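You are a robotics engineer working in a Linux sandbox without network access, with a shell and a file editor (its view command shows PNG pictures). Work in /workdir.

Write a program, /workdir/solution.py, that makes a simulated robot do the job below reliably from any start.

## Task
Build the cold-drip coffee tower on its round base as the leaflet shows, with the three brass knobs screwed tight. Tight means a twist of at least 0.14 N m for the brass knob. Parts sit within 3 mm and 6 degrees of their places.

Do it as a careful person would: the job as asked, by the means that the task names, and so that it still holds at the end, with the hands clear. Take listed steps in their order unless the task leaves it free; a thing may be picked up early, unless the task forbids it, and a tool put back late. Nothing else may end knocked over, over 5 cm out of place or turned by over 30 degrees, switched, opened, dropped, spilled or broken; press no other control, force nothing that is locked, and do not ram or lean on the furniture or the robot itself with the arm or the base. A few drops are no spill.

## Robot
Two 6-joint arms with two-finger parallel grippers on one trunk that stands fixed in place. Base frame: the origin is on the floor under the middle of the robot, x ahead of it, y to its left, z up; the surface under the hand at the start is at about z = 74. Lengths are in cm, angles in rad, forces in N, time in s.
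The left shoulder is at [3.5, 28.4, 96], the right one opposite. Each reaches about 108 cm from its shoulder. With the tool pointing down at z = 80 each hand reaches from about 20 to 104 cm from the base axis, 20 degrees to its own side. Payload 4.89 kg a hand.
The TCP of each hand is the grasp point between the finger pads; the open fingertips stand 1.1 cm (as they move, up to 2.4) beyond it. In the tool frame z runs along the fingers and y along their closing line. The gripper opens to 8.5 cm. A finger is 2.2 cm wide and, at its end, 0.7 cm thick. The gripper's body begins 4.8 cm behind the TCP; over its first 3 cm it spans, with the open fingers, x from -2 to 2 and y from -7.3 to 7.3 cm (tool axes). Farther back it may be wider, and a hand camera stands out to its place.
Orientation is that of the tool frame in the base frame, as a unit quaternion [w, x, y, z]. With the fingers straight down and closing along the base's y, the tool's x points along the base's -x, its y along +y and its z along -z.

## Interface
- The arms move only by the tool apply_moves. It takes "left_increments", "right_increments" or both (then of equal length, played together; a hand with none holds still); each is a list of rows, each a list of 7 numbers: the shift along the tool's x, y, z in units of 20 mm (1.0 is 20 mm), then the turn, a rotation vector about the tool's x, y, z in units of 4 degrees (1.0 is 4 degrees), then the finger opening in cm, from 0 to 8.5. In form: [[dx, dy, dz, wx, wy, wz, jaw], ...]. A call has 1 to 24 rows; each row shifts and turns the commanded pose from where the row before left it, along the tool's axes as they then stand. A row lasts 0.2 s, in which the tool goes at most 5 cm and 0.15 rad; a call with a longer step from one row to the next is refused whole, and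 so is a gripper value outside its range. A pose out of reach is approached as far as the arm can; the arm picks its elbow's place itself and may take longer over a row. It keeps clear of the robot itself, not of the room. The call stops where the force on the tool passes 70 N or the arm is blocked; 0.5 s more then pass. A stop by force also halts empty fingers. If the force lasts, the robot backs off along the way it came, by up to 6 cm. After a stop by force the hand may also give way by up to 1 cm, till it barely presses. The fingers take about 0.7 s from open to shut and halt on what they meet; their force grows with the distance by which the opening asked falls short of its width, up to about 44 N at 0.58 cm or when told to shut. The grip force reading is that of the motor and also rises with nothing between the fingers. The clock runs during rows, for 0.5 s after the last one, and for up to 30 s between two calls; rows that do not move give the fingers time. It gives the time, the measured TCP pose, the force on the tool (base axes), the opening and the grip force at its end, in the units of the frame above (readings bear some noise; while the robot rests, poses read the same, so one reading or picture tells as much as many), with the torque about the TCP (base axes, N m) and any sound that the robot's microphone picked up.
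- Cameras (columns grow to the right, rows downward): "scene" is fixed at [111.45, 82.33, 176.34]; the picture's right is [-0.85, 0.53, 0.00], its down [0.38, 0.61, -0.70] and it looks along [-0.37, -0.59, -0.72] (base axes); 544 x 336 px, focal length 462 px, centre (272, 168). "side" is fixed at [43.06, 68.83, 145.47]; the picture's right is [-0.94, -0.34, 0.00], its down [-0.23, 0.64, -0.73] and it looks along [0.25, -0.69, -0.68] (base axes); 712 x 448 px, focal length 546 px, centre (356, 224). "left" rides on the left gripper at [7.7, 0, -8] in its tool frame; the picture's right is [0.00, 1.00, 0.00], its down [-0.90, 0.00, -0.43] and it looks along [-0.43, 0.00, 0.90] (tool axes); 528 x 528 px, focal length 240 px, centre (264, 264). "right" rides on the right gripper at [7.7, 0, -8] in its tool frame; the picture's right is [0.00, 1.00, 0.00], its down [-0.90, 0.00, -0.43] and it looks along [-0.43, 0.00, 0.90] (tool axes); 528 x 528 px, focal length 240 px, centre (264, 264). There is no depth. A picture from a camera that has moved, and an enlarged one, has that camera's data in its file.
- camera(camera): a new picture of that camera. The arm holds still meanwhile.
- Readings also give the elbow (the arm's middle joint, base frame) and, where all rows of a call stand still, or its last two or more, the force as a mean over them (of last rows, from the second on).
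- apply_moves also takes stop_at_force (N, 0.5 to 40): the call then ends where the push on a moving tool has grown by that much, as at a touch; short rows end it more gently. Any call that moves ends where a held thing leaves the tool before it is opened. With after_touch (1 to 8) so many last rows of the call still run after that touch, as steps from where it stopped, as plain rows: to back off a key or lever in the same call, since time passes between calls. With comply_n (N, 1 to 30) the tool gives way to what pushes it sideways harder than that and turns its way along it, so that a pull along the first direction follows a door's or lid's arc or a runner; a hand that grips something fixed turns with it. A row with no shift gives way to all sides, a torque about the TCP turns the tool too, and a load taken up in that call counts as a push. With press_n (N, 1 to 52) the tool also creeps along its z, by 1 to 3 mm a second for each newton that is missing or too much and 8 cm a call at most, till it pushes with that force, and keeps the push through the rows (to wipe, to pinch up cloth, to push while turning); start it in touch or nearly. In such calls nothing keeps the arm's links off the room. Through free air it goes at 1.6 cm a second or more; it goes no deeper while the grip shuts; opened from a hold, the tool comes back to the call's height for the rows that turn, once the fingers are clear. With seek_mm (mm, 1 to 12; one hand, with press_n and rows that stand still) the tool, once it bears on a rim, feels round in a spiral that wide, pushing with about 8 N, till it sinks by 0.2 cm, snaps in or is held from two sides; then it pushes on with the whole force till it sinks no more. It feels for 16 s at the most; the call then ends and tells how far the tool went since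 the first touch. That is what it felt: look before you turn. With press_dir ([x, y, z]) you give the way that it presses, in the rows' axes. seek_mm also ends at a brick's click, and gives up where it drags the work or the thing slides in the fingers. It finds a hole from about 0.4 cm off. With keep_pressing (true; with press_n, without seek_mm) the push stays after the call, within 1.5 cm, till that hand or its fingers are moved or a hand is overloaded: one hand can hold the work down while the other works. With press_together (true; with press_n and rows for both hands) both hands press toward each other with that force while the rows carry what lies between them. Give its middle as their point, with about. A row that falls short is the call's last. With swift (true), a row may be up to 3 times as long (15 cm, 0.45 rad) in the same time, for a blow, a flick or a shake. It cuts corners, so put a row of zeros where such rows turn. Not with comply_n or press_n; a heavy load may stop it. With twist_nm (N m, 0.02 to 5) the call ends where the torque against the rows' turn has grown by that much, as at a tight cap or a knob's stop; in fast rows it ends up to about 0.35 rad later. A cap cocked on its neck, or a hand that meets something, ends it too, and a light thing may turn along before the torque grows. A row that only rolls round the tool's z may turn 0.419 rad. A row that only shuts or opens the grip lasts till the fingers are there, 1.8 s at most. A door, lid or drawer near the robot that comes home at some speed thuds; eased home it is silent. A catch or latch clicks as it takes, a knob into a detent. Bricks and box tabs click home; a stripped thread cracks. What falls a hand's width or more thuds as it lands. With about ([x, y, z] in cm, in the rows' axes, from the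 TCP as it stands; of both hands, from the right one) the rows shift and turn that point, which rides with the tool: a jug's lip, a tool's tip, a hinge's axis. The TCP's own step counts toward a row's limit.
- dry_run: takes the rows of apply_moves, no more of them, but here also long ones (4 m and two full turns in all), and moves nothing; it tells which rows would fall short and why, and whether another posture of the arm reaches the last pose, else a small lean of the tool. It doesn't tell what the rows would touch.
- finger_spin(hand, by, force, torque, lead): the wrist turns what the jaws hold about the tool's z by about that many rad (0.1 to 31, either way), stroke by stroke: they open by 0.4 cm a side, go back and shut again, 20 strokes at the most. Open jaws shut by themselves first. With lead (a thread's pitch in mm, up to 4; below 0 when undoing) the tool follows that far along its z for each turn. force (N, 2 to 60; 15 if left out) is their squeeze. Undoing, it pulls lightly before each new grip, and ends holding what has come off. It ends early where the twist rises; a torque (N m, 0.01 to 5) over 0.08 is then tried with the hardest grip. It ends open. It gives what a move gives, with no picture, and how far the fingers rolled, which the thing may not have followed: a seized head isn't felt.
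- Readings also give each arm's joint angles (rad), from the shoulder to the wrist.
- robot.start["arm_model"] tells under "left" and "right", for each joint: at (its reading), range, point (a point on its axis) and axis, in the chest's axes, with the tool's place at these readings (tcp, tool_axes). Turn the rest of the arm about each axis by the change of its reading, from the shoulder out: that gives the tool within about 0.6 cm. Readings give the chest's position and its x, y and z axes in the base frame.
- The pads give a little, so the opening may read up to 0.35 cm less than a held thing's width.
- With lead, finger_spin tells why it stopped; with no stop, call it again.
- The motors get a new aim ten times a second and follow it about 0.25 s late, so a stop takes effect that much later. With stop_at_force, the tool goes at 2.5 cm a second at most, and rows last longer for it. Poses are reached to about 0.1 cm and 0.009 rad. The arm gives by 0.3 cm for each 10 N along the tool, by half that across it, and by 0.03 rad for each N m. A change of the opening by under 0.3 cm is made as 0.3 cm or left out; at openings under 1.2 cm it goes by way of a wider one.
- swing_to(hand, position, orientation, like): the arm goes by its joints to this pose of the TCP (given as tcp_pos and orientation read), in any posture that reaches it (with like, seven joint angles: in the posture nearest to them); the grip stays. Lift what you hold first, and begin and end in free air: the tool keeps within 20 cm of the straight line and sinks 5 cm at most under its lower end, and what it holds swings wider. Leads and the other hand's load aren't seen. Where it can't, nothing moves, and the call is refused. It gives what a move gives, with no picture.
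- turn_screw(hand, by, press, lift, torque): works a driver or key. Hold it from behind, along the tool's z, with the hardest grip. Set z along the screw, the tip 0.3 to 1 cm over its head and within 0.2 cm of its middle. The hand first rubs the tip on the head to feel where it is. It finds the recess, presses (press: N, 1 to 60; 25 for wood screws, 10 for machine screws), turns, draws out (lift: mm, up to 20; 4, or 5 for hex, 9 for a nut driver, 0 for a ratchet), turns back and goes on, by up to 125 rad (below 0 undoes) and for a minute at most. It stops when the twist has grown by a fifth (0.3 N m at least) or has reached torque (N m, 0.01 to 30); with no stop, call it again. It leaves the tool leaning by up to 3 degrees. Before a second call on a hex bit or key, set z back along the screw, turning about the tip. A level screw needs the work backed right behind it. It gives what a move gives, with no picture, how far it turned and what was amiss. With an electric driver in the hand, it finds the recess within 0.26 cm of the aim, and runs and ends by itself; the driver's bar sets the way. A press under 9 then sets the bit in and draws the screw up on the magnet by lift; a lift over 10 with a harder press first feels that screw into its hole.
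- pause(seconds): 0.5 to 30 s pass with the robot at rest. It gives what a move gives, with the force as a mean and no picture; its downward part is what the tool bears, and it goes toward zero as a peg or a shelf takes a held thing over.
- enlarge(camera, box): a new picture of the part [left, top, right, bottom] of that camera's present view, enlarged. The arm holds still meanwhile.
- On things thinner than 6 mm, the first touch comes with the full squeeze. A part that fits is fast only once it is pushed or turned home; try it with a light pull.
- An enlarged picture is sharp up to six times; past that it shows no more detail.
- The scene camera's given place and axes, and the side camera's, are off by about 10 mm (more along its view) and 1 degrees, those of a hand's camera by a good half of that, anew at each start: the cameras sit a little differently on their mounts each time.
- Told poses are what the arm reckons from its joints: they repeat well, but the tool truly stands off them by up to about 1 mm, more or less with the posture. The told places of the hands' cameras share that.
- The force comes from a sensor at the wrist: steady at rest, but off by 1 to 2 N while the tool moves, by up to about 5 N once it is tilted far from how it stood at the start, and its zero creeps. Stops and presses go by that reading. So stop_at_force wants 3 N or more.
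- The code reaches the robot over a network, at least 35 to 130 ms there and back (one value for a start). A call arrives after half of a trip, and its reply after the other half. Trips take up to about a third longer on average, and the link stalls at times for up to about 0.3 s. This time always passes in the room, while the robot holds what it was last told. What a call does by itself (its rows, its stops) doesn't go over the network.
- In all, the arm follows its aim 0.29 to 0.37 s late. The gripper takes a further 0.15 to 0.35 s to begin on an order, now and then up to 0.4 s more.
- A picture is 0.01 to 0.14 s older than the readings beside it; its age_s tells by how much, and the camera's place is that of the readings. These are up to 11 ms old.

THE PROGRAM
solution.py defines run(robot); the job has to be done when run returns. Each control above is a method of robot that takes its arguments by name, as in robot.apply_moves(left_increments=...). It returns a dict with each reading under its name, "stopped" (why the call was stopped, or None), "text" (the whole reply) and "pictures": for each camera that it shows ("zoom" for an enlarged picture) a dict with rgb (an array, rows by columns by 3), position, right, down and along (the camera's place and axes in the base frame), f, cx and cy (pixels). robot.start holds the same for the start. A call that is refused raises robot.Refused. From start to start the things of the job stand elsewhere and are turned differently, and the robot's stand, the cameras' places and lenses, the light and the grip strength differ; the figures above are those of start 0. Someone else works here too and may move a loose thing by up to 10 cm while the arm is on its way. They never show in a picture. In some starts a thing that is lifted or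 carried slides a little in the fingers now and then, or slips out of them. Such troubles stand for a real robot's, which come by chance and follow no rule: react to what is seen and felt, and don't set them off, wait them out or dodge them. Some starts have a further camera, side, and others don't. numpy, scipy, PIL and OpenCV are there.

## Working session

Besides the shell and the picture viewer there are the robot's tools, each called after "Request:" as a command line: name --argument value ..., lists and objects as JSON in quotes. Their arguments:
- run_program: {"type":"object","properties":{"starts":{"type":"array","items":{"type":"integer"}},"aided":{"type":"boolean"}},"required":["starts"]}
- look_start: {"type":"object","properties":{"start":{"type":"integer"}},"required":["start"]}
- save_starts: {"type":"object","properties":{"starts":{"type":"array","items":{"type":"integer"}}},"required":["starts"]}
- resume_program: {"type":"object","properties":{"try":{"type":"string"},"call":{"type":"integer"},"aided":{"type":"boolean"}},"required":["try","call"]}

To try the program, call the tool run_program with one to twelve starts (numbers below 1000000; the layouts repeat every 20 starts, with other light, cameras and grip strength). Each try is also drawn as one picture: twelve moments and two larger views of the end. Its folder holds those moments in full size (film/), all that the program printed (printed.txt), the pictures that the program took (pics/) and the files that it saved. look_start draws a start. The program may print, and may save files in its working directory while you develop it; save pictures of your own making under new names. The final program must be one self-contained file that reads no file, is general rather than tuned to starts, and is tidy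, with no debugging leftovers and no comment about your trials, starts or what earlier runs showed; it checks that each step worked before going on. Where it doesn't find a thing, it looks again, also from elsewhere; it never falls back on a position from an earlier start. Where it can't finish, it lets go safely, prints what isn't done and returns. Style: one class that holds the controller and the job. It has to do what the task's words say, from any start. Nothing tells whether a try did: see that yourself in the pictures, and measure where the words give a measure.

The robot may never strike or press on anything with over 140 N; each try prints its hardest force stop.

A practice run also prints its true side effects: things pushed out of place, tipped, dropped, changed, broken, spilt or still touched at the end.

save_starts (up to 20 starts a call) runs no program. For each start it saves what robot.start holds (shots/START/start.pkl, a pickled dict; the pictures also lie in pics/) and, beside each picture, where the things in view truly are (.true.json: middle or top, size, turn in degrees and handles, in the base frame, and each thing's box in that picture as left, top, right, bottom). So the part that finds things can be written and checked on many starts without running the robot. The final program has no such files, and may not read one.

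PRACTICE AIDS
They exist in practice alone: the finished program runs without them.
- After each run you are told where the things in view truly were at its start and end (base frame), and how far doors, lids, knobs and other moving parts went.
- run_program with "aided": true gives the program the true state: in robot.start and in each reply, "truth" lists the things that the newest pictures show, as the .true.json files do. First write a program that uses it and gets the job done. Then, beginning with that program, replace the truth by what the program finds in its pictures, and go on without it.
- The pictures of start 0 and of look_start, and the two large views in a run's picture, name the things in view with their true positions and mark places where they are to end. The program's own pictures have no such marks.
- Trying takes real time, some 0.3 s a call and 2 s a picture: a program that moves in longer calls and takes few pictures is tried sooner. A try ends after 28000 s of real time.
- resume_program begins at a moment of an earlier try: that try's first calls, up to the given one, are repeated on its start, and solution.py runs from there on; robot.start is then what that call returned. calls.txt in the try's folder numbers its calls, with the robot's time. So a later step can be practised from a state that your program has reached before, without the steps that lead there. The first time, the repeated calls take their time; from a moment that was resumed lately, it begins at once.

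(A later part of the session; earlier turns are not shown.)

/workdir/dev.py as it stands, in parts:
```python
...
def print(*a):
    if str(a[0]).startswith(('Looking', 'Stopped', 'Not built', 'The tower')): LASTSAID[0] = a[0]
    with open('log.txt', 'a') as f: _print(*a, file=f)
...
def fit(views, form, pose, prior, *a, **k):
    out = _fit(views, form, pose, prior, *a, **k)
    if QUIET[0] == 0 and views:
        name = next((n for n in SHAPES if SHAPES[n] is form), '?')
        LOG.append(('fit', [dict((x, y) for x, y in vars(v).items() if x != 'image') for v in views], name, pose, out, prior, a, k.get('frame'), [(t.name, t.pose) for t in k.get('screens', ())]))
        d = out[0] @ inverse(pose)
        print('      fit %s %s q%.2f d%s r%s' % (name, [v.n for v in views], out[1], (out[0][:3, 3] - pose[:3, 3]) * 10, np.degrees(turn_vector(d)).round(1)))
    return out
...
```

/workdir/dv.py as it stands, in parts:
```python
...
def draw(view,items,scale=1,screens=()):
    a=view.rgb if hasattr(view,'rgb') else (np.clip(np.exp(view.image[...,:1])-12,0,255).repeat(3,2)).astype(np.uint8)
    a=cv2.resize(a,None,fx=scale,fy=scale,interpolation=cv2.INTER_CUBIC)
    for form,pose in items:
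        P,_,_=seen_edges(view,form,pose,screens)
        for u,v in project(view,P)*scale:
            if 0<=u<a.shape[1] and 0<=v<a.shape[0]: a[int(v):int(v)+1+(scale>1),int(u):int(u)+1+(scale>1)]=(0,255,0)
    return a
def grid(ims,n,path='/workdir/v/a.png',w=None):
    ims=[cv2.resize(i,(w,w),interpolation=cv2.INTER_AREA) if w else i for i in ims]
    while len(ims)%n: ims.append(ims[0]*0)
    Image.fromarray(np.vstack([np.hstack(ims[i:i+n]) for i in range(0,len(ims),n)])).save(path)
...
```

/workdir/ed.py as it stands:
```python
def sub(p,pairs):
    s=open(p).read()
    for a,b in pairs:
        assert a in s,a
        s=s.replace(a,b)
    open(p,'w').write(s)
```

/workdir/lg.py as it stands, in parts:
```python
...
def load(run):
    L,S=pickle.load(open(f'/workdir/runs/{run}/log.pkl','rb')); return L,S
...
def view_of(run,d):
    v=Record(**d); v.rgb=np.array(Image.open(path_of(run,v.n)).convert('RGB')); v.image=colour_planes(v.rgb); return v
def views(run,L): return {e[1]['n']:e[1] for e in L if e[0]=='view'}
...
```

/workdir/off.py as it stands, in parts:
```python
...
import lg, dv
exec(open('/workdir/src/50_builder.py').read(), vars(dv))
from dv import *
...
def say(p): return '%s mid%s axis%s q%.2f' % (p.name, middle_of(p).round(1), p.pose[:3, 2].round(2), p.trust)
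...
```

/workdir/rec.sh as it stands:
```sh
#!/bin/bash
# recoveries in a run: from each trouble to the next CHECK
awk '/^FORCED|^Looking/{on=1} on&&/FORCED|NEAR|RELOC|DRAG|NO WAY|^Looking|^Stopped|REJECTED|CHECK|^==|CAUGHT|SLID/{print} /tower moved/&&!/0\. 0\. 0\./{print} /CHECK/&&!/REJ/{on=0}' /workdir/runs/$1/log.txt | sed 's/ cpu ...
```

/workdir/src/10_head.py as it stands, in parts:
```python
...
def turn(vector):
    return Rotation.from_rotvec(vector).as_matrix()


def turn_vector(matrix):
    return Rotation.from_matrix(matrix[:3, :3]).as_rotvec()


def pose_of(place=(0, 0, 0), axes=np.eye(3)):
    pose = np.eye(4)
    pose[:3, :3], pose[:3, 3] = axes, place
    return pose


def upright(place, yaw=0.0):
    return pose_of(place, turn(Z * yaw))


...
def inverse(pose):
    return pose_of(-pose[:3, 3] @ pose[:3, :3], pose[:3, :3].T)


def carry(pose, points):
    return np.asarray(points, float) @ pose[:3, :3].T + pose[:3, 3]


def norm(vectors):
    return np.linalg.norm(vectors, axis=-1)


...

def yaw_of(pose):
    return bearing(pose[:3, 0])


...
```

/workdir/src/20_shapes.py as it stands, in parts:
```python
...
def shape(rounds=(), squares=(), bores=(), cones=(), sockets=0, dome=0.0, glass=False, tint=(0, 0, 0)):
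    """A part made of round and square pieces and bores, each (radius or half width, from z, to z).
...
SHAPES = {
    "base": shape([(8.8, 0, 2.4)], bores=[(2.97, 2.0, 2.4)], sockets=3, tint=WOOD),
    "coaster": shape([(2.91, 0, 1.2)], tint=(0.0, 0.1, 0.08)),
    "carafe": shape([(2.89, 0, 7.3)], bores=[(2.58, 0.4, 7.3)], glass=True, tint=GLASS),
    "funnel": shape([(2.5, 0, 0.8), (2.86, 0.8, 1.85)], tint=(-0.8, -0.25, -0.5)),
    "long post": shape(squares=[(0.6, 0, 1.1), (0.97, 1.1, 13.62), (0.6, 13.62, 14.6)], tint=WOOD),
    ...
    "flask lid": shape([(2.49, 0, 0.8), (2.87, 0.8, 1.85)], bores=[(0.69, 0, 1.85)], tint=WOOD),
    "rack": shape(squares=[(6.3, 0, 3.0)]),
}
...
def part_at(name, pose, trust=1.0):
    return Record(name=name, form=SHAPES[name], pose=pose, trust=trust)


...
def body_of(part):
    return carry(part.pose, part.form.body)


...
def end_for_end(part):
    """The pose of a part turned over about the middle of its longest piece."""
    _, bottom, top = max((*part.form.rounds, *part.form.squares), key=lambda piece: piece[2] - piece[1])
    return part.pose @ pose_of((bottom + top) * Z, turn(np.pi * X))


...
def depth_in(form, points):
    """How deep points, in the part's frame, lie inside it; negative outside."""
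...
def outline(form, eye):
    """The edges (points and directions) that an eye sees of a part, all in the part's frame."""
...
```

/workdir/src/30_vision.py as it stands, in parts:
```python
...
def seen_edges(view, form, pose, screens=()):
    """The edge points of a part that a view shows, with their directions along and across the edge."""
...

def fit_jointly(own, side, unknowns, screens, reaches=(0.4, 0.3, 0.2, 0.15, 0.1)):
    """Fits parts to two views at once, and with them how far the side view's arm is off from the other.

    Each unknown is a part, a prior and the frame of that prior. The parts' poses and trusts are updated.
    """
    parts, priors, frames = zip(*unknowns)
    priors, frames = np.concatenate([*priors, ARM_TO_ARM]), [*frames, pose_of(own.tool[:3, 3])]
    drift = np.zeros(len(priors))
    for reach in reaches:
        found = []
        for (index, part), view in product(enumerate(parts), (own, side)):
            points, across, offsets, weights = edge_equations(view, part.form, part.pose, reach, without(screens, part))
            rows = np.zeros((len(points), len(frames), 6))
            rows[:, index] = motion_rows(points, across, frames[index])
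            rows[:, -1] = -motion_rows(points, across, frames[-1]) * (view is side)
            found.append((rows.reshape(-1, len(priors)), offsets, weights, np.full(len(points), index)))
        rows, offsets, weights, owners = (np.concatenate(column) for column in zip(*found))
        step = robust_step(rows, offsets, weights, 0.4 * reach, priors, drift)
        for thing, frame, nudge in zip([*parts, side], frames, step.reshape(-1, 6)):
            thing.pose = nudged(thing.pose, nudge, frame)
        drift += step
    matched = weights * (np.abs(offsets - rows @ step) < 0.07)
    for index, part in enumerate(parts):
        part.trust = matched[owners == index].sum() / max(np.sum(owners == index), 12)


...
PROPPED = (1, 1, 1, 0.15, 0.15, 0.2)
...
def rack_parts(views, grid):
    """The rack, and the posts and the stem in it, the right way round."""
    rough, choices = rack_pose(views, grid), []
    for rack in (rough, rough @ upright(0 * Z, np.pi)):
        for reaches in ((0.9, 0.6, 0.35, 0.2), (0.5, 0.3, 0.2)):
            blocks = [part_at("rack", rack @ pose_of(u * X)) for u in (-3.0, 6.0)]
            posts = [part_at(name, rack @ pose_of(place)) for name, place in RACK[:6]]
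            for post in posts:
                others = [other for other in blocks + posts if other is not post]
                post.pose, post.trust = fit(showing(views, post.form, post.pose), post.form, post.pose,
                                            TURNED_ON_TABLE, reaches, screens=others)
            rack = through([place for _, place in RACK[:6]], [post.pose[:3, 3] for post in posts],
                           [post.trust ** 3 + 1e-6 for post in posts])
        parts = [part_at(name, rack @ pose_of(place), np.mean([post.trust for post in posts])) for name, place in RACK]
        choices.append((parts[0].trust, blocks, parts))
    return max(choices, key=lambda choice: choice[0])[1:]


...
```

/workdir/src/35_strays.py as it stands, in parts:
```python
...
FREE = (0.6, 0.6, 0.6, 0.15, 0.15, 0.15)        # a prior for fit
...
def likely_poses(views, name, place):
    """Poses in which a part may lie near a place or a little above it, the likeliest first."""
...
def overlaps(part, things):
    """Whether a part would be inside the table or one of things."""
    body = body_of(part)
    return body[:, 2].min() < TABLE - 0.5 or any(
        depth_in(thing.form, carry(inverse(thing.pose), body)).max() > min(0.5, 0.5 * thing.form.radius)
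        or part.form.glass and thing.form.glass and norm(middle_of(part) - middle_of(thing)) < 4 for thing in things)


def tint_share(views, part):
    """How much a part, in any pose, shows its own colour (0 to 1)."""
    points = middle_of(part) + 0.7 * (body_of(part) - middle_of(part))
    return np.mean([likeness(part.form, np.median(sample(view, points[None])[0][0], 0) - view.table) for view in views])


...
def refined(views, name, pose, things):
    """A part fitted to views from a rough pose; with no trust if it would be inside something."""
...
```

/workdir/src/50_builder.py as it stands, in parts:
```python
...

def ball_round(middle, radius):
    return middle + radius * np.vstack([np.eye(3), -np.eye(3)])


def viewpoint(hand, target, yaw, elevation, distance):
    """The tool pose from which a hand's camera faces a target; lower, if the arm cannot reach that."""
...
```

```bash
cd /workdir && ./rec.sh 024_start309 50; ./rec.sh 024_start311 50
```

```text
Looking again: the brew cylinder is not where it was.
 NEAR [54.8 -54.9 74 ] [257, 259, 261] brew cylinder mid[54.7 -54.9 78.3] axis[0 0 1] q0.51 
== brew cylinder #262 t452 right grade 17.5 pick [54.7 -54.9 82 ] lean [0 0] yaw -10 goal [68.3 7.6 86.8] axis [0 0 1] lean [0 0] yaw 17
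 SLID hand brew cylinder q0.65 mm[1.2 0.2 -2.6] r[0 0.3 0 ]
 CHECK brew cylinder q0.72 mm[0.47 0.48 0.83] lean 0.0 
FORCED DROP short post row 9 of 19 [61 23 105]
Looking again: the short post slipped out of the fingers.
 NEAR [68.8 21.1 74 ] [375, 377, 379] short post mid[67.4 18.3 76.5] axis[-0.25 0.9 -0.34] q0.39 
 NEAR [52.5 35.8 74 ] [381, 383, 385] short post mid[54.4 32.6 83.7] axis[-0.16 -0.19 0.97] q0.20 
 NEAR [87.5 70.6 74 ] [387, 389, 391] short post mid[81.7 76 75.6] axis[1 -0.03 0 ] q0.18 
 NEAR [68.4 7.5 90.3] [395, 397, 399] short post mid[59.4 6.1 96.5] axis[-0.23 -0.31 0.92] q0.25 
 NEAR [68.4 7.5 76.3] [402, 404, 406] short post mid[68.7 10.6 82.2] axis[0.05 -0.68 0.73] q0.40 
 NEAR [85.7 -20.9 76.9] [409, 411, 413] short post mid[78.8 -21.9 77.8] axis[0.26 -0.96 0.06] q0.26 
 RELOCATE at 413 short post mid[68.7 10.6 82.2] axis[0.05 -0.68 0.73] q0.40
 NO WAY
== short post #414 t898 left grade 15.8 pick [56.8 31.9 86.3] lean [0 0] yaw -93 goal [71.7 12.7 89.3] axis [0 0 1] lean [0 0] yaw -33
 CHECK short post q0.84 mm[0.8 -0.09 0.11] lean 0.0 
FORCED DROP short post row 6 of 23 [48 21 108]
Looking again: the short post slipped out of the fingers.
 NEAR [66.8 -14.1 74 ] [349, 351, 353] short post mid[63.3 -10.4 81.3] axis[0.21 0.39 -0.9 ] q0.29 
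 NEAR [45.5 22.2 74 ] [356, 358, 360] short post mid[47.5 21.2 83.5] axis[0 0 1] q0.77 
== short post #361 t651 left grade 16.3 pick [47.5 21.2 87.4] lean [0 -0] yaw -83 goal [66 -5.9 89.1] axis [0 0 1] lean [0 -0] yaw -26
 CHECK short post q0.89 mm[-0.29 0.23 -0.98] lean 0.0 
FORCED DROP valve stem row 8 of 29 [48 31 116]
Looking again: the valve stem slipped out of the fingers.
 NEAR [81.2 6.7 74 ] [642, 644, 646] valve stem mid[75.4 4.1 82.5] axis[-0.05 0.02 1 ] q0.23 
 NEAR [86.5 -13.1 74 ] [651, 653, 655] valve stem mid[82.6 -18.6 75.6] axis[-1 0.01 -0.09] q0.29 
 NEAR [71 -19.3 74 ] [658, 660, 662] valve stem mid[73.3 -19.8 81.5] axis[-0.29 -0.21 0.93] q0.27 
 NEAR [68.8 -0.3 101.1] [664, 666, 668] valve stem mid[74.1 -4.6 109.6] axis[-0.02 -0.59 0.81] q0.29 
 NEAR [68.7 -0.3 90.2] [670, 672, 674] valve stem mid[73.4 1.4 92 ] axis[-0.29 0.96 0.06] q0.37 
 NEAR [68.7 -0.2 76.3] [677, 679, 681] valve stem mid[66.2 -2.9 82.1] axis[-0.34 -0.35 0.87] q0.41 
 RELOCATE at 681 valve stem mid[66.2 -2.9 82.1] axis[-0.34 -0.35 0.87] q0.41
 NO WAY
 RELOCATE at 681 flask lid mid[77.3 -36 74.9] axis[0 0 1] q0.43
== flask lid #682 t1555 right grade 17.5 pick [77.3 -36 76.9] lean [0 -0] yaw -0 goal [61.8 -22.3 74.3] axis [0 0 1] lean [0 0] yaw 20
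 NEAR [61.8 -22.3 74.3] [702, 704, 706] flask lid mid[61.9 -22.4 74.9] axis[0 0 1] q0.84 
 RELOCATE at 706 valve stem mid[66.2 -2.9 82.1] axis[-0.34 -0.35 0.87] q0.41
 NO WAY
 RELOCATE at 706 flask lid mid[61.9 -22.4 74.9] axis[0 0 1] q0.84
== flask lid #707 t1627 right grade 17.5 pick [61.9 -22.4 76.9] lean [0 0] yaw 19 goal [70.5 -41.3 74.3] axis [0 0 1] lean [0 0] yaw -0
 NEAR [70.5 -41.3 74.3] [725, 727, 729] flask lid mid[70.7 -41.3 74.9] axis[0 0 1] q0.79 
 RELOCATE at 729 valve stem mid[66.2 -2.9 82.1] axis[-0.34 -0.35 0.87] q0.41
 NO WAY
 RELOCATE at 729 flask lid mid[70.7 -41.3 74.9] axis[0 0 1] q0.79
== flask lid #730 t1697 right grade 17.4 pick [70.7 -41.3 76.9] lean [0 -0] yaw 9 goal [61.8 -22.6 74.3] axis [0 0 1] lean [0 0] yaw 20
 NEAR [61.8 -22.6 74.3] [750, 752, 754] flask lid mid[61.9 -22.6 74.9] axis[0 0 1] q0.83 
 RELOCATE at 754 valve stem mid[66.2 -2.9 82.1] axis[-0.34 -0.35 0.87] q0.41
 NO WAY
 RELOCATE at 754 flask lid mid[61.9 -22.6 74.9] axis[0 0 1] q0.83
== flask lid #755 t1768 right grade 17.5 pick [61.9 -22.6 76.9] lean [0 0] yaw 9 goal [70.5 -41.3 74.3] axis [0 0 1] lean [0 0] yaw -0
 NEAR [70.5 -41.3 74.3] [774, 776, 778] flask lid mid[70.6 -41.4 74.9] axis[0 0 1] q0.76 
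 RELOCATE at 778 valve stem mid[66.2 -2.9 82.1] axis[-0.34 -0.35 0.87] q0.41
 NO WAY
 RELOCATE at 778 flask lid mid[70.6 -41.4 74.9] axis[0 0 1] q0.76
== flask lid #779 t1839 right grade 17.4 pick [70.6 -41.4 76.9] lean [0 0] yaw -8 goal [61.8 -22.6 74.3] axis [0 0 1] lean [0 0] yaw 20
 NEAR [61.8 -22.6 74.3] [799, 801, 803] flask lid mid[61.8 -22.6 74.9] axis[0 0 1] q0.86 
```

```bash
cd /workdir && for r in 016 017 018 023 024; do for d in runs/${r}_start*; do echo -n "$(basename $d) "; grep -a "fit .* shelf" $d/log.txt | sed 's/.*\] q/q/; s/ d.*//' | tr '\n' ' '; echo -n " | "; grep -a "hand .* shelf" $d/log.txt | sed 's/.* q/q/; s/ mm.*//' | head -7| tr '\n' ' '; echo; done; done; cat src/35_strays.py
```

```text
016_start291  | 
017_start295 q0.97 q0.97 q0.63 q0.71  | q0.90 q0.92 q0.94 q0.93 q0.94 
017_start296 q0.95 q0.95 q0.95 q0.96  | q0.95 q0.96 q0.96 q0.96 q0.96 
017_start297  | 
017_start298 q0.95 q0.96 q0.93 q0.95  | q0.96 q0.97 q0.86 q0.94 q0.95 
017_start299 q0.96 q0.96 q0.96 q0.97  | q0.95 q0.96 q0.96 q0.96 q0.96 
017_start300 q0.95 q0.94 q0.96 q0.96  | q0.95 q0.95 q0.86 q0.90 q0.91 
018_start295 q0.97 q0.97  | q0.90 q0.95 
018_start296 q0.94 q0.95  | q0.96 q0.96 
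018_start297 q0.96 q0.96  | q0.94 q0.96 
018_start298 q0.95 q0.97 q0.93 q0.94  | q0.94 q0.96 q0.95 q0.95 q0.96 
018_start299 q0.96 q0.96 q0.97 q0.97  | q0.95 q0.95 q0.96 q0.95 q0.97 
018_start300 q0.95 q0.94 q0.96 q0.96  | q0.95 q0.95 q0.89 q0.92 q0.93 q0.92 
023_start301 q0.96 q0.96  | q0.97 q0.97 
023_start302 q0.94 q0.94  | q0.96 q0.96 
023_start303 q0.97 q0.95 q0.97 q0.96  | q0.95 q0.96 
023_start304 q0.97 q0.96 q0.97 q0.95 q0.96 q0.96  | q0.96 q0.97 q0.95 q0.94 q0.95 
023_start305 q0.97 q0.95  | q0.96 q0.97 
023_start306 q0.97 q0.98 q0.95 q0.96  | q0.97 q0.97 q0.94 q0.94 q0.95 
024_start307 q0.49 q0.57  | q0.75 q0.73 q0.73 q0.75 q0.74 
024_start308 q0.92 q0.95 q0.96 q0.95 q0.94 q0.96 q0.94 q0.96 q0.91 q0.93  | q0.96 q0.97 q0.95 q0.94 q0.96 
024_start309 q0.97 q0.96  | q0.96 q0.96 
024_start310 q0.95 q0.96 q0.96 q0.96  | q0.96 q0.97 q0.96 q0.96 q0.96 
024_start311 q0.96 q0.95 q0.96 q0.95  | q0.96 q0.97 q0.95 q0.95 q0.96 
024_start312 q0.96 q0.95 q0.97 q0.97  | q0.97 q0.97 q0.95 q0.96 q0.96 


# ---------------------------------------------------------------- finding what has fallen

FREE = (0.6, 0.6, 0.6, 0.15, 0.15, 0.15)        # a prior for fit


def on_plan(view, points, grid, z):
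    """The columns and rows at which points show in a plan view."""
    eye = view.pose[:3, 3]
    hits = eye + (points - eye) * ((eye[2] - z) / np.maximum(eye[2] - points[..., 2], 1.0))[..., None]
    return ((hits - grid[0, 0])[..., 1::-1] / CELL).astype(np.float32)


def fill_outline(image, cells, value):
    return cv2.fillConvexPoly(image, cv2.convexHull(np.round(cells).astype(np.int32)), value)


def leads(views, form, grid, clutter, things, count):
    """Places on the table, away from known things and clutter, that have a part's colour or its round outline."""
    z, total, seen = TABLE + min(form.radius, form.height / 2), 0.0, 0.0
    for view in views:
        colours, inside = plan_view(view, grid, z)
        for thing in things:
            if thing.form.tint.any():
                fill_outline(inside, on_plan(view, body_of(thing), grid, z), 0.0)
        inside = cv2.erode(inside, np.ones((5, 5), np.uint8))
        total, seen = total + inside * likeness(form, colours), seen + inside
    tinted = ring_mean((1 - 0.8 * clutter) * total / (seen + 0.5), 0, max(form.height / 3, form.radius))
    rounded = [place for place in (likely_places(views, form, grid, TABLE, 20) if form.radius > 1.5 or form.dome else ())
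               if all(norm((place - middle_of(thing))[:2]) > min(spread_of(thing), 3) for thing in things)]
    places = []
    for place in chain(*zip_longest(peaks(tinted, grid, count, max(form.height / 2, form.radius) + 2), rounded)):
        if place is not None and all(norm(place - other) > 3 for other in places):
            places.append(place)
    return [place + TABLE * Z for place in places[:count]]


def attitudes(name):
    """Axes in which a part may lie, so close together that one of them is near enough for a fit."""
    form = SHAPES[name]
    step = min(1.4 / max(form.height, form.radius), 0.3)
    quarter = int(np.pi / 2 / step) + 1
    leans = np.linspace(0, np.pi, 2 * quarter + 1)[:quarter + 1 if name in EITHER_WAY_UP else None]
    return [turn(Z * yaw) @ turn(Y * lean) for lean in ((0, np.pi / 2) if form.dome else leans)
            for yaw in socket_angles(int(2 * np.pi * np.sin(lean) / step) + (5 if form.squares else 1))]


def match_map(view, planes, form, pose, grid, z):
    """How well a part's outline and colour suit a plan view, with the part's middle on each of its cells."""
    points, along = outline(form, carry(inverse(pose), view.pose[:3, 3]))
    cells = on_plan(view, carry(pose, points), grid, z)
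    angles = 2 * bearing((on_plan(view, carry(pose, points + 0.1 * along), grid, z) - cells).T)
    cells -= on_plan(view, carry(pose, form.height / 2 * Z), grid, z)
    size = int(np.abs(cells).max()) + 2
    kernels = np.zeros((3, 2 * size + 1, 2 * size + 1), np.float32)
    for kernel, wave in zip(kernels, (np.cos(angles), np.sin(angles))):
        np.add.at(kernel, tuple(np.round(cells + size).astype(int).T[::-1]), -wave / len(points))
    kernels[2] /= fill_outline(kernels[2], cells + size, 1.0).sum()
    cosine, sine, colour = (cv2.filter2D(plane, -1, kernel, borderType=cv2.BORDER_CONSTANT)
                            for plane, kernel in zip(planes, kernels))
    return np.maximum(cosine + sine, 0) * (0.4 + colour)


def likely_poses(views, name, place):
    """Poses in which a part may lie near a place or a little above it, the likeliest first."""
    form, z, found, plans = SHAPES[name], place[2] + 1.5, [], []
    span = 4.0 + max(form.height, form.radius) / 8
    middles, grid = (level_grid(place[:2], (span + rim,) * 2) for rim in (0, max(form.height / 2, form.radius) + 3))
    for view in views:
        colours, inside = plan_view(view, grid, z)
        edges = cv2.GaussianBlur(edge_field(colours) * inside[..., None], (0, 0), 0.6)
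        plans.append([*cv2.split(edges), (likeness(form, colours) * inside).astype(np.float32)])
    for axes in attitudes(name):
        pose = resting(form, axes, place)
        middle = carry(pose, form.height / 2 * Z)
        spots = np.vstack([middles + (middle[2] + lift) * Z for lift in np.arange(0, 3.6, 0.5)])
        score = sum(cv2.remap(match_map(view, planes, form, pose, grid, z), on_plan(view, spots, grid, z), None,
                              cv2.INTER_LINEAR) for view, planes in zip(views, plans))
        found.append((score.max(), shifted(pose, spots.reshape(-1, 3)[score.argmax()] - middle)))
    return [pose for _, pose in sorted(found, key=lambda match: -match[0])]


def overlaps(part, things):
    """Whether a part would be inside the table or one of things."""
    body = body_of(part)
    return body[:, 2].min() < TABLE - 0.5 or any(
        depth_in(thing.form, carry(inverse(thing.pose), body)).max() > min(0.5, 0.5 * thing.form.radius)
        or part.form.glass and thing.form.glass and norm(middle_of(part) - middle_of(thing)) < 4 for thing in things)


def tint_share(views, part):
    """How much a part, in any pose, shows its own colour (0 to 1)."""
    points = middle_of(part) + 0.7 * (body_of(part) - middle_of(part))
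    return np.mean([likeness(part.form, np.median(sample(view, points[None])[0][0], 0) - view.table) for view in views])


def settled(views, part, things):
    """A part that is near the table made to lie on it, squarely if the views agree."""
    axes, place = part.pose[:3, :3], np.append(middle_of(part)[:2], TABLE)
    if body_of(part)[:, 2].min() > TABLE + 0.4:
        return part
    up = max((*axes.T, *-axes.T), key=lambda axis: axis[2])
    askew, square = (part_at(part.name, *fit(views, part.form, resting(part.form, lie, place), TURNED_ON_TABLE,
                                             (0.3, 0.2, 0.15, 0.1), screens=things))
                     for lie in (axes, turn(np.arccos(min(up[2], 1)) * unit(np.cross(up, Z))) @ axes))
    return square if square.trust > 0.93 * askew.trust else askew


def refined(views, name, pose, things):
    """A part fitted to views from a rough pose; with no trust if it would be inside something."""
    form = SHAPES[name]
    pose = fit(views, form, pose, FREE, (0.6, 0.45, 0.3), screens=things)[0]
    if form.sockets:
        pose = pose @ upright(0 * Z, socket_yaw(views, form, pose)[0])
    part = settled(views, part_at(name, *fit(views, form, pose, FREE, (0.3, 0.2, 0.15, 0.1), screens=things)), things)
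    part.trust *= np.sqrt(0.4 + 0.6 * tint_share(views, part)) * (not overlaps(part, things))
    return part


def support_over(views, part, rival, things):
    """How well views show those edges of a part that it would not have in a rival pose."""
    found = []
    for view in views:
        points, _, _, weights = edge_equations(view, part.form, part.pose, 0.12, things)
        apart = cdist(points, seen_edges(view, rival.form, rival.pose, things)[0]).min(1, initial=1.0)
        found.extend(weights[apart > 0.25])
    return sum(found) / (len(found) + 5)


def stray_near(views, name, place, things):
    """The best fit of a part, in any pose, near a place."""
    tried, fits = [], [part_at(name, pose_of(place), 0.0)]
    for pose in likely_poses(views, name, place)[:300]:
        ends = carry(pose, [-2 * Z, (SHAPES[name].height + 2) * Z])
        if len(tried) < 10 and all(norm(ends - other).max() > 1.5 for other in tried):
            if not overlaps(part_at(name, pose), things):
                tried.append(ends)
                fits.append(refined(views, name, pose, things))
    best = surest(fits)
    rival = refined(views, name, end_for_end(best), things)
    if rival.trust > 0.8 * best.trust and support_over(views, rival, best, things) > support_over(views, best, rival, things):
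        best = rival
    if name in EITHER_WAY_UP and best.pose[2, 2] < 0:
        best.pose = end_for_end(best)
    return best
```

```bash
cd /workdir && python3 lg.py 024_start309 375 377 379 402 404 406
```

```text
(no output)
```

View /workdir/v/a.png

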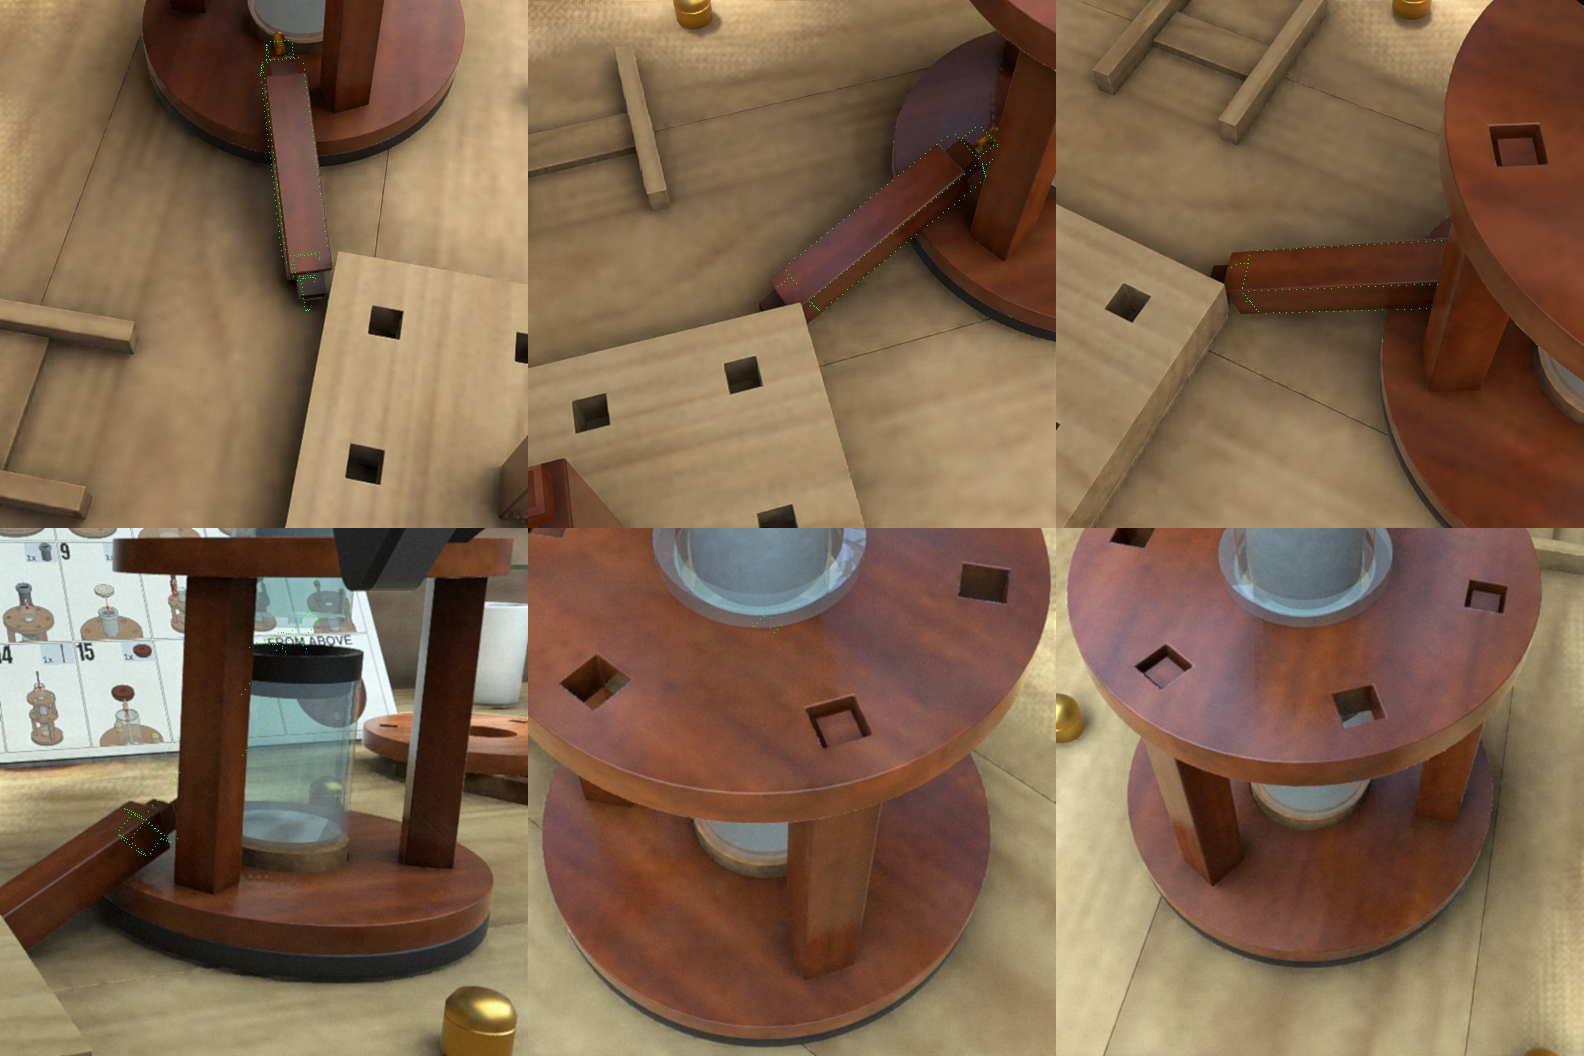

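```bash
cd /workdir && cat > t72.py <<'E'
from off import *
import lg,glob,os
for d in sorted(glob.glob('runs/02[34]_start*')):
    run=os.path.basename(d); L,S=lg.load(run); out=[]
    for e in L:
        if e[0]=='fit' and e[5] is None:
            vs=[Record(**v) for v in e[1]]; form=SHAPES[e[2]]; scr=[part_at(*t) for t in e[8]]; pose,q=e[4]
            if q<0.3: continue
            seen=sum(len(seen_edges(v,form,pose,scr)[0]) for v in vs); tot=sum(len(outline(form,carry(inverse(pose),v.pose[:3,3]))[0]) for v in vs)
            out.append('%s#%d q%.2f s%.2f'%(e[2][:5],vs[0].n,q,seen/tot))
    print(run,' | '.join(out))
E
python3 t72.py; cat > t73.py <<'E'
from off import *
import lg
run='024_start309'; L,S=lg.load(run)
e=[e for e in L if e[0]=='fit' and e[1][0]['n']==375][0]
vs=[lg.view_of(run,v) for v in e[1]]; th=[part_at(*t) for t in e[8]]; name=e[2]; place=e[6]
tried=[]
for pose in likely_poses(vs,name,place)[:300]:
    ends = carry(pose, [-2 * Z, (SHAPES[name].height + 2) * Z])
    if len(tried)<10 and all(norm(ends - o).max() > 1.5 for o in tried):
        if not overlaps(part_at(name,pose),th):
            tried.append(ends); r=refined(vs,name,pose,th); print(say(part_at(name,pose)),'->',say(r),r.pose[2,:2])
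best=part_at(name,*e[4]); p=end_for_end(best); form=best.form
p,q=fit(vs,form,p,FREE,(0.6,0.45,0.3),screens=th); print(q,p[2,:2])
p,q=fit(vs,form,p,FREE,(0.3,0.2,0.15,0.1),screens=th); print(say(part_at(name,p,q)),overlaps(part_at(name,p),th),p[2,:2])
for a in np.arange(0,1.5,0.26):
    r=refined(vs,name,end_for_end(best)@upright(0*Z,a),th); print(a,say(r),r.pose[2,:2])
E
python3 t73.py
```

```text
023_start301 knob#59 q0.89 s1.00 | knob#84 q0.90 s1.00 | coast#119 q0.44 s0.90 | coast#126 q0.94 s1.00 | long #237 q0.77 s0.81 | brew #368 q0.44 s0.98 | brew #395 q0.32 s0.19 | brew #431 q0.62 s1.00 | short#905 q0.62 s0.97 | short#932 q0.67 s0.99 | short#1120 q0.70 s0.99 | short#1174 q0.70 s0.99 | short#1403 q0.72 s0.99 | short#1625 q0.71 s0.99
023_start302 knob#58 q0.87 s1.00 | knob#94 q0.57 s1.00 | caraf#146 q0.65 s1.00 | caraf#192 q0.68 s1.00 | long #354 q0.39 s0.82 | short#538 q0.74 s1.00 | short#626 q0.71 s1.00 | short#702 q0.69 s0.99 | short#1036 q0.71 s1.00 | short#1390 q0.69 s1.00 | short#1487 q0.71 s1.00
023_start303 coast#61 q0.82 s1.00 | funne#147 q0.70 s0.98 | funne#173 q0.75 s1.00 | middl#318 q0.79 s1.00
023_start304 knob#52 q0.91 s1.00 | long #192 q0.64 s1.00 | baske#331 q0.77 s0.97 | baske#357 q0.70 s1.00 | baske#387 q0.72 s1.00 | top s#564 q0.90 s1.00 | flask#756 q0.52 s0.98 | flask#784 q0.48 s0.98 | flask#810 q0.58 s1.00
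023_start305 
023_start306 
024_start307 knob#74 q0.87 s1.00
024_start308 top s#103 q0.85 s1.00 | middl#147 q0.87 s1.00 | knob#185 q0.88 s1.00 | middl#390 q0.89 s1.00 | flask#850 q0.75 s1.00
024_start309 knob#57 q0.90 s1.00 | brew #257 q0.51 s1.00 | short#375 q0.39 s0.64 | short#402 q0.40 s0.26 | knob#481 q0.85 s1.00 | knob#506 q0.87 s1.00 | knob#530 q0.89 s1.00 | knob#553 q0.87 s1.00 | knob#576 q0.89 s1.00 | knob#599 q0.89 s1.00 | knob#625 q0.90 s1.00 | knob#648 q0.89 s1.00 | knob#674 q0.89 s1.00 | knob#700 q0.90 s1.00
024_start310 caraf#89 q0.43 s0.97 | caraf#115 q0.71 s1.00 | knob#555 q0.80 s0.98 | knob#580 q0.88 s1.00
024_start311 short#356 q0.77 s0.97 | valve#670 q0.37 s0.13 | valve#677 q0.41 s0.20 | flask#702 q0.84 s1.00 | flask#725 q0.79 s1.00 | flask#750 q0.83 s1.00 | flask#774 q0.76 s1.00 | flask#799 q0.86 s1.00
024_start312 knob#570 q0.43 s0.33 | knob#577 q0.39 s0.43 | flask#602 q0.53 s1.00 | flask#625 q0.58 s1.00 | flask#650 q0.47 s1.00 | flask#672 q0.58 s1.00 | flask#695 q0.51 s1.00 | flask#718 q0.56 s1.00 | flask#743 q0.49 s1.00 | flask#768 q0.59 s1.00 | flask#792 q0.51 s1.00
short post mid[67.4 17.7 77.1] axis[ 0.25 -0.95  0.21] q1.00 -> short post mid[67.4 17.9 76.9] axis[ 0.25 -0.9   0.35] q0.00 [-0.94  0.02]
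short post mid[67.1 19.2 76.3] axis[-0.2   0.93 -0.31] q1.00 -> short post mid[67.  19.1 76.6] axis[-0.25  0.9  -0.35] q0.00 [-0.94 -0.02]
short post mid[66.9 18.4 77.4] axis[ 0.45 -0.88 -0.1 ] q1.00 -> short post mid[66.8 18.5 77.5] axis[ 0.43 -0.9  -0.03] q0.31 [-1.   -0.02]
short post mid[67.1 17.9 77.2] axis[ 0.15 -0.9   0.41] q1.00 -> short post mid[67.4 17.9 76.9] axis[ 0.25 -0.9   0.35] q0.00 [-0.94  0.02]
short post mid[67.4 17.9 76.9] axis[-0.24  0.88 -0.41] q1.00 -> short post mid[67.2 18.  77.1] axis[-0.21  0.88 -0.43] q0.39 [-0.9  -0.03]
short post mid[66.6 18.2 77.8] axis[ 0.07 -0.86  0.5 ] q1.00 -> short post mid[66.7 18.1 78. ] axis[ 0.13 -0.83  0.54] q0.00 [-0.84  0.02]
short post mid[63.1 21.4 83.3] axis[ 0.5   0.   -0.87] q1.00 -> short post mid[63.2 21.3 83.1] axis[ 0.45 -0.01 -0.89] q0.13 [-0.45 -0.03]
short post mid[66.4 19.4 77.5] axis[-0.02  0.87 -0.5 ] q1.00 -> short post mid[66.8 19.1 75. ] axis[-0.21  0.98 -0.  ] q0.00 [-1.  0.]
short post mid[67.1 18.9 77.4] axis[-0.22  0.97 -0.1 ] q1.00 -> short post mid[67.2 18.7 77. ] axis[-0.25  0.96 -0.11] q0.32 [-0.99 -0.03]
short post mid[67.9 16.9 77.6] axis[ 0.39 -0.87  0.31] q1.00 -> short post mid[67.8 16.9 77.1] axis[ 0.32 -0.91  0.25] q0.40 [-0.97 -0.  ]
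0.622635257243982 [-0.94  0.01]
short post mid[67.6 17.  77.2] axis[ 0.26 -0.9   0.35] q0.64 False [-0.94  0.02]
0.0 short post mid[67.7 17.2 76.8] axis[ 0.25 -0.9   0.35] q0.44 [-0.94  0.02]
0.26 short post mid[67.7 17.2 76.8] axis[ 0.25 -0.9   0.35] q0.44 [-0.94  0.02]
0.52 short post mid[67.9 17.  77. ] axis[ 0.23 -0.95  0.22] q0.29 [-0.88  0.43]
0.78 short post mid[67.8 17.  77.1] axis[ 0.25 -0.9   0.36] q0.33 [-0.47  0.8 ]
1.04 short post mid[67.8 17.  77.1] axis[ 0.25 -0.9   0.36] q0.33 [-0.46  0.81]
1.3 short post mid[67.7 17.2 76.8] axis[ 0.25 -0.91  0.35] q0.44 [0.01 0.94]
```

```bash
cd /workdir && cat > t74.py <<'E'
from off import *
import lg
run='024_start309'; L,S=lg.load(run)
e=[e for e in L if e[0]=='fit' and e[1][0]['n']==375][0]
vs=[lg.view_of(run,v) for v in e[1]]; th=[part_at(*t) for t in e[8]]; name=e[2]; place=e[6]
pose=likely_poses(vs,name,place)[0]; form=SHAPES[name]
p,q=fit(vs,form,pose,FREE,(0.6,0.45,0.3),screens=th); p,q=fit(vs,form,p,FREE,(0.3,0.2,0.15,0.1),screens=th)
P=part_at(name,p,q); print(say(P),body_of(P)[:,2].min(), tint_share(vs,P))
for t in th:
    d=depth_in(t.form,carry(inverse(t.pose),body_of(P))).max()
    if d>-1: print(t.name,d)
V=lg.views(run,L); ims=[]
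for n in (375,381,383):
    v=lg.view_of(run,V[n]); ims.append(draw(v,[(t.form,t.pose) for t in th if t.name=='rack'],1,[])[::-1,::-1])
grid(ims,3)
E
python3 t74.py
```

```text
short post mid[67.4 17.9 76.9] axis[ 0.25 -0.9   0.35] q0.87 73.99893931456948 0.5307816888247919
base -0.1751451232894219
rack 0.5430256565608458
```

View /workdir/v/a.png

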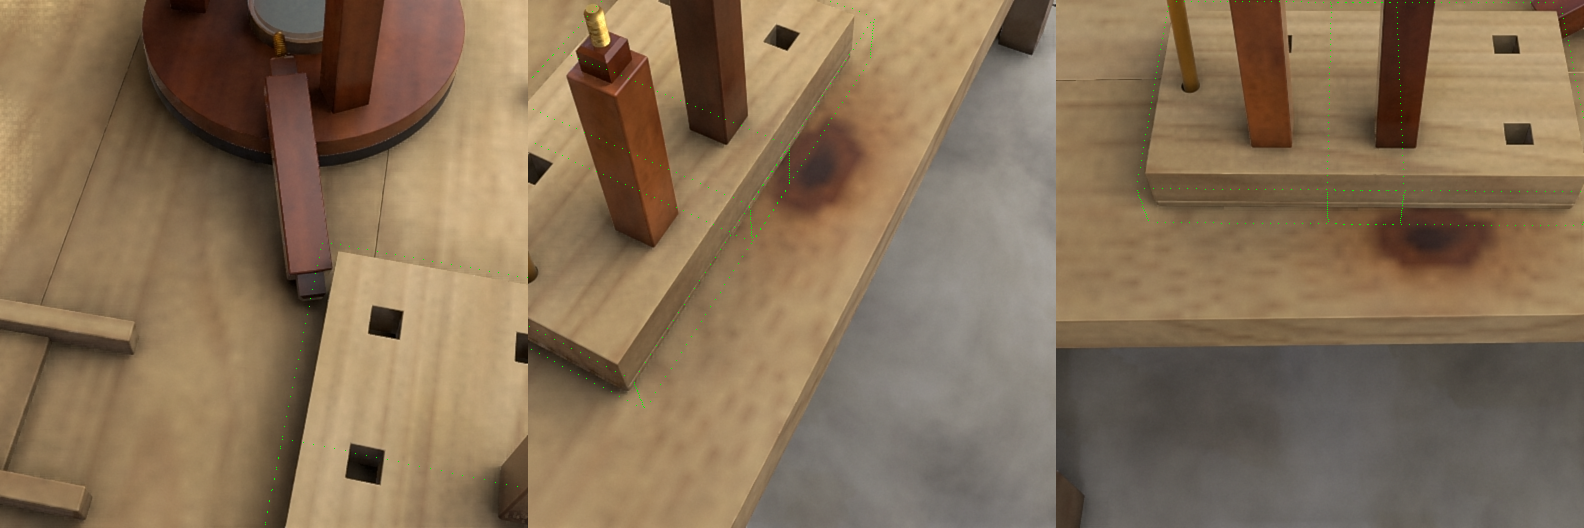

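```bash
cd /workdir && cp -r src src_ctx6 && cat > e71.py <<'E'
from ed import sub
sub('src/20_shapes.py',[('shape(squares=[(6.3, 0, 3.0)])','shape(squares=[(5.55, 0, 3.0)])')])
sub('src/30_vision.py',[('for u in (-3.0, 6.0)]','for u in (-3.75, 6.6)]'),
('''def fit_jointly(''','''def fit_shelf(views, form, pose, screens):
    """Fits a shelf, again and again from poses turned a little each way, as its edges are easily mixed up."""
    fits = [fit(views, form, pose, PROPPED, screens=screens)]
    for _ in range(5):
        pose, quality = max(fits, key=lambda result: result[1])
        if quality < 0.88:
            fits += [fit(views, form, pose @ pose_of(axes=turn(nudge)), PROPPED, screens=screens)
                     for nudge in ball_round(0, 0.08)]
    return pose, quality


def fit_jointly(''')])
sub('src/50_builder.py',[('''def ball_round(middle, radius):
    return middle + radius * np.vstack([np.eye(3), -np.eye(3)])


''','')])
sub('src/10_head.py',[('''def yaw_of(pose):''','''def ball_round(middle, radius):
    return middle + radius * np.vstack([np.eye(3), -np.eye(3)])


def yaw_of(pose):''')])
E
python3 e71.py; cat dv.py | head -20; cat > t75.py <<'E'
from off import *
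import lg,time
for run,ns in (('024_start307',(240,243)),('017_start295',None),('024_start308',None)):
  L,S=lg.load(run)
  for e in [e for e in L if e[0]=='fit' and 'shelf' in e[2] and len(e[1])==1]:
    v=lg.view_of(run,e[1][0]); form=SHAPES[e[2]]; scr=[part_at(*t) for t in e[8]]; t=time.time()
    p,q=fit_shelf([v],form,e[3],scr); print(run,v.n,'%.2f -> %.2f'%(e[4][1],q),p[:3,3],p[:3,2],np.degrees(yaw_of(p)).round(1),'d',(p-e[4][0])[:3,3],'%.1fs'%(time.time()-t))
run='024_start307'; L,S=lg.load(run)
e=[e for e in L if e[0]=='fit' and 'shelf' in e[2] and e[1][0]['n']==251][0]
vs=[lg.view_of(run,v) for v in e[1]]; scr=[part_at(*t) for t in e[8]]
p,q=fit_shelf(vs,SHAPES[e[2]],e[4][0],scr); print(q,np.degrees(turn_vector(inverse(e[4][0])@p)),(p-e[4][0])[:3,3])
run='024_start309'; L,S=lg.load(run)
e=[e for e in L if e[0]=='fit' and e[1][0]['n']==375][0]; th=[part_at(*t) for t in e[8] if t[0]=='rack']
V=lg.views(run,L); ims=[]
for n in (375,381,383):
    v=lg.view_of(run,V[n]); ims.append(draw(v,[(t.form,t.pose@pose_of(u*X)) for t,u in zip(th,(-.75,.6))],1,[])[::-1,::-1])
grid(ims,3)
E
python3 t75.py
```

```text
import glob,pickle,time
from PIL import Image
exec(''.join(open(f).read() for f in sorted(glob.glob('/workdir/src/*.py')) if int(f.split('/')[-1][:2])<50))
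def mkview(h,r,pic,mount=np.eye(4)):
    q=r[h+'_orientation']; tool=pose_of(r[h+'_tcp_pos'],Rotation.from_quat([*q[1:],q[0]]).as_matrix())
    told=pose_of(pic['position'],Rotation.from_matrix(np.array([pic['right'],pic['down'],pic['along']]).T).as_matrix())
    return Record(other_arm=(np.zeros((1,1,3)),np.zeros(1)),hand=h,image=colour_planes(pic['rgb']),rgb=pic['rgb'],told=told,pose=told@mount,f=pic['f'],middle=np.array([pic['cx'],pic['cy']]),tool=tool,gap=min(8.5,r[h+'_finger_gap']))
def draw(view,items,scale=1,screens=()):
    a=view.rgb if hasattr(view,'rgb') else (np.clip(np.exp(view.image[...,:1])-12,0,255).repeat(3,2)).astype(np.uint8)
    a=cv2.resize(a,None,fx=scale,fy=scale,interpolation=cv2.INTER_CUBIC)
    for form,pose in items:
        P,_,_=seen_edges(view,form,pose,screens)
        for u,v in project(view,P)*scale:
            if 0<=u<a.shape[1] and 0<=v<a.shape[0]: a[int(v):int(v)+1+(scale>1),int(u):int(u)+1+(scale>1)]=(0,255,0)
    return a
def grid(ims,n,path='/workdir/v/a.png',w=None):
    ims=[cv2.resize(i,(w,w),interpolation=cv2.INTER_AREA) if w else i for i in ims]
    while len(ims)%n: ims.append(ims[0]*0)
    Image.fromarray(np.vstack([np.hstack(ims[i:i+n]) for i in range(0,len(ims),n)])).save(path)
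np.set_printoptions(precision=2,suppress=True,linewidth=170)
024_start307 240 0.49 -> 0.97 [87.45 27.18 75.69] [ 0.2  -0.03  0.98] 44.9 d [-0.18 -0.    0.17] 0.8s
024_start307 243 0.57 -> 0.97 [87.44 27.19 75.69] [ 0.2  -0.03  0.98] 44.9 d [-0.28 -0.    0.17] 0.1s
count 0 324Traceback (most recent call last):
  File "/workdir/t75.py", line 6, in <module>
    v=lg.view_of(run,e[1][0]); form=SHAPES[e[2]]; scr=[part_at(*t) for t in e[8]]; t=time.time()
  File "/workdir/lg.py", line 13, in view_of
    v=Record(**d); v.rgb=np.array(Image.open(path_of(run,v.n)).convert('RGB')); v.image=colour_planes(v.rgb); return v
                                             ~~~~~~~^^^^^^^^^
  File "/workdir/lg.py", line 11, in path_of
    def path_of(run,n): return paths(run)[n]
                               ~~~~~~~~~~^^^
KeyError: 188
```

View /workdir/v/a.png

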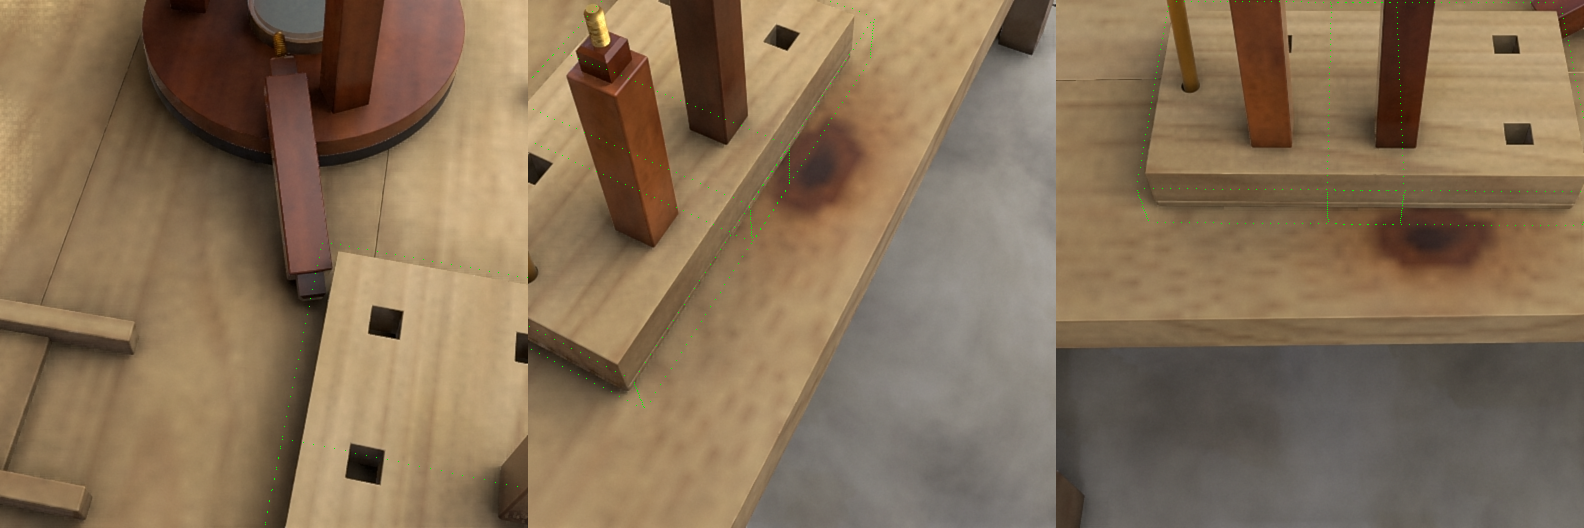

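```bash
cd /workdir && sed -i "s/('017_start295',None),//" t75.py && python3 t75.py; df -h . | tail -1
```

```text
024_start307 240 0.49 -> 0.97 [87.45 27.18 75.69] [ 0.2  -0.03  0.98] 44.9 d [-0.18 -0.    0.17] 0.7s
024_start307 243 0.57 -> 0.97 [87.44 27.19 75.69] [ 0.2  -0.03  0.98] 44.9 d [-0.28 -0.    0.17] 0.1s
024_start308 85 0.92 -> 0.92 [ 78.5  -34.04  75.59] [ 0.01 -0.18  0.98] 26.4 d [ 0. -0. -0.] 0.1s
024_start308 88 0.95 -> 0.95 [ 78.54 -34.05  75.59] [ 0.01 -0.18  0.98] 26.4 d [ 0. -0.  0.] 0.1s
024_start308 131 0.96 -> 0.96 [90.69 15.63 75.5 ] [ 0.17 -0.02  0.99] 18.2 d [-0.01  0.    0.02] 0.1s
024_start308 134 0.95 -> 0.95 [90.69 15.62 75.52] [ 0.17 -0.01  0.99] 18.2 d [-0. -0.  0.] 0.1s
024_start308 345 0.94 -> 0.94 [93.04 40.49 74.16] [-0. -0.  1.] 0.2 d [-0.01  0.01  0.01] 0.1s
024_start308 348 0.96 -> 0.96 [93.05 40.45 74.16] [-0.  0.  1.] 0.2 d [ 0. -0.  0.] 0.1s
024_start308 413 0.94 -> 0.95 [93.06 41.04 74.15] [-0. -0.  1.] 120.1 d [-0.01  0.    0.01] 0.1s
024_start308 416 0.96 -> 0.96 [93.05 41.02 74.17] [-0. -0.  1.] 120.1 d [-0.  0.  0.] 0.1s
024_start308 597 0.91 -> 0.91 [ 92.71 -48.57  74.11] [0. 0. 1.] -99.8 d [-0.01  0.01  0.02] 0.0s
024_start308 600 0.93 -> 0.93 [ 92.73 -48.54  74.12] [0. 0. 1.] -99.7 d [-0.    0.    0.01] 0.0s
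0.9252207094099608 [ 0.01  0.01 -5.06] [0.   0.01 0.  ]
/dev/vda        252G  3.8G   78G   5% /
```

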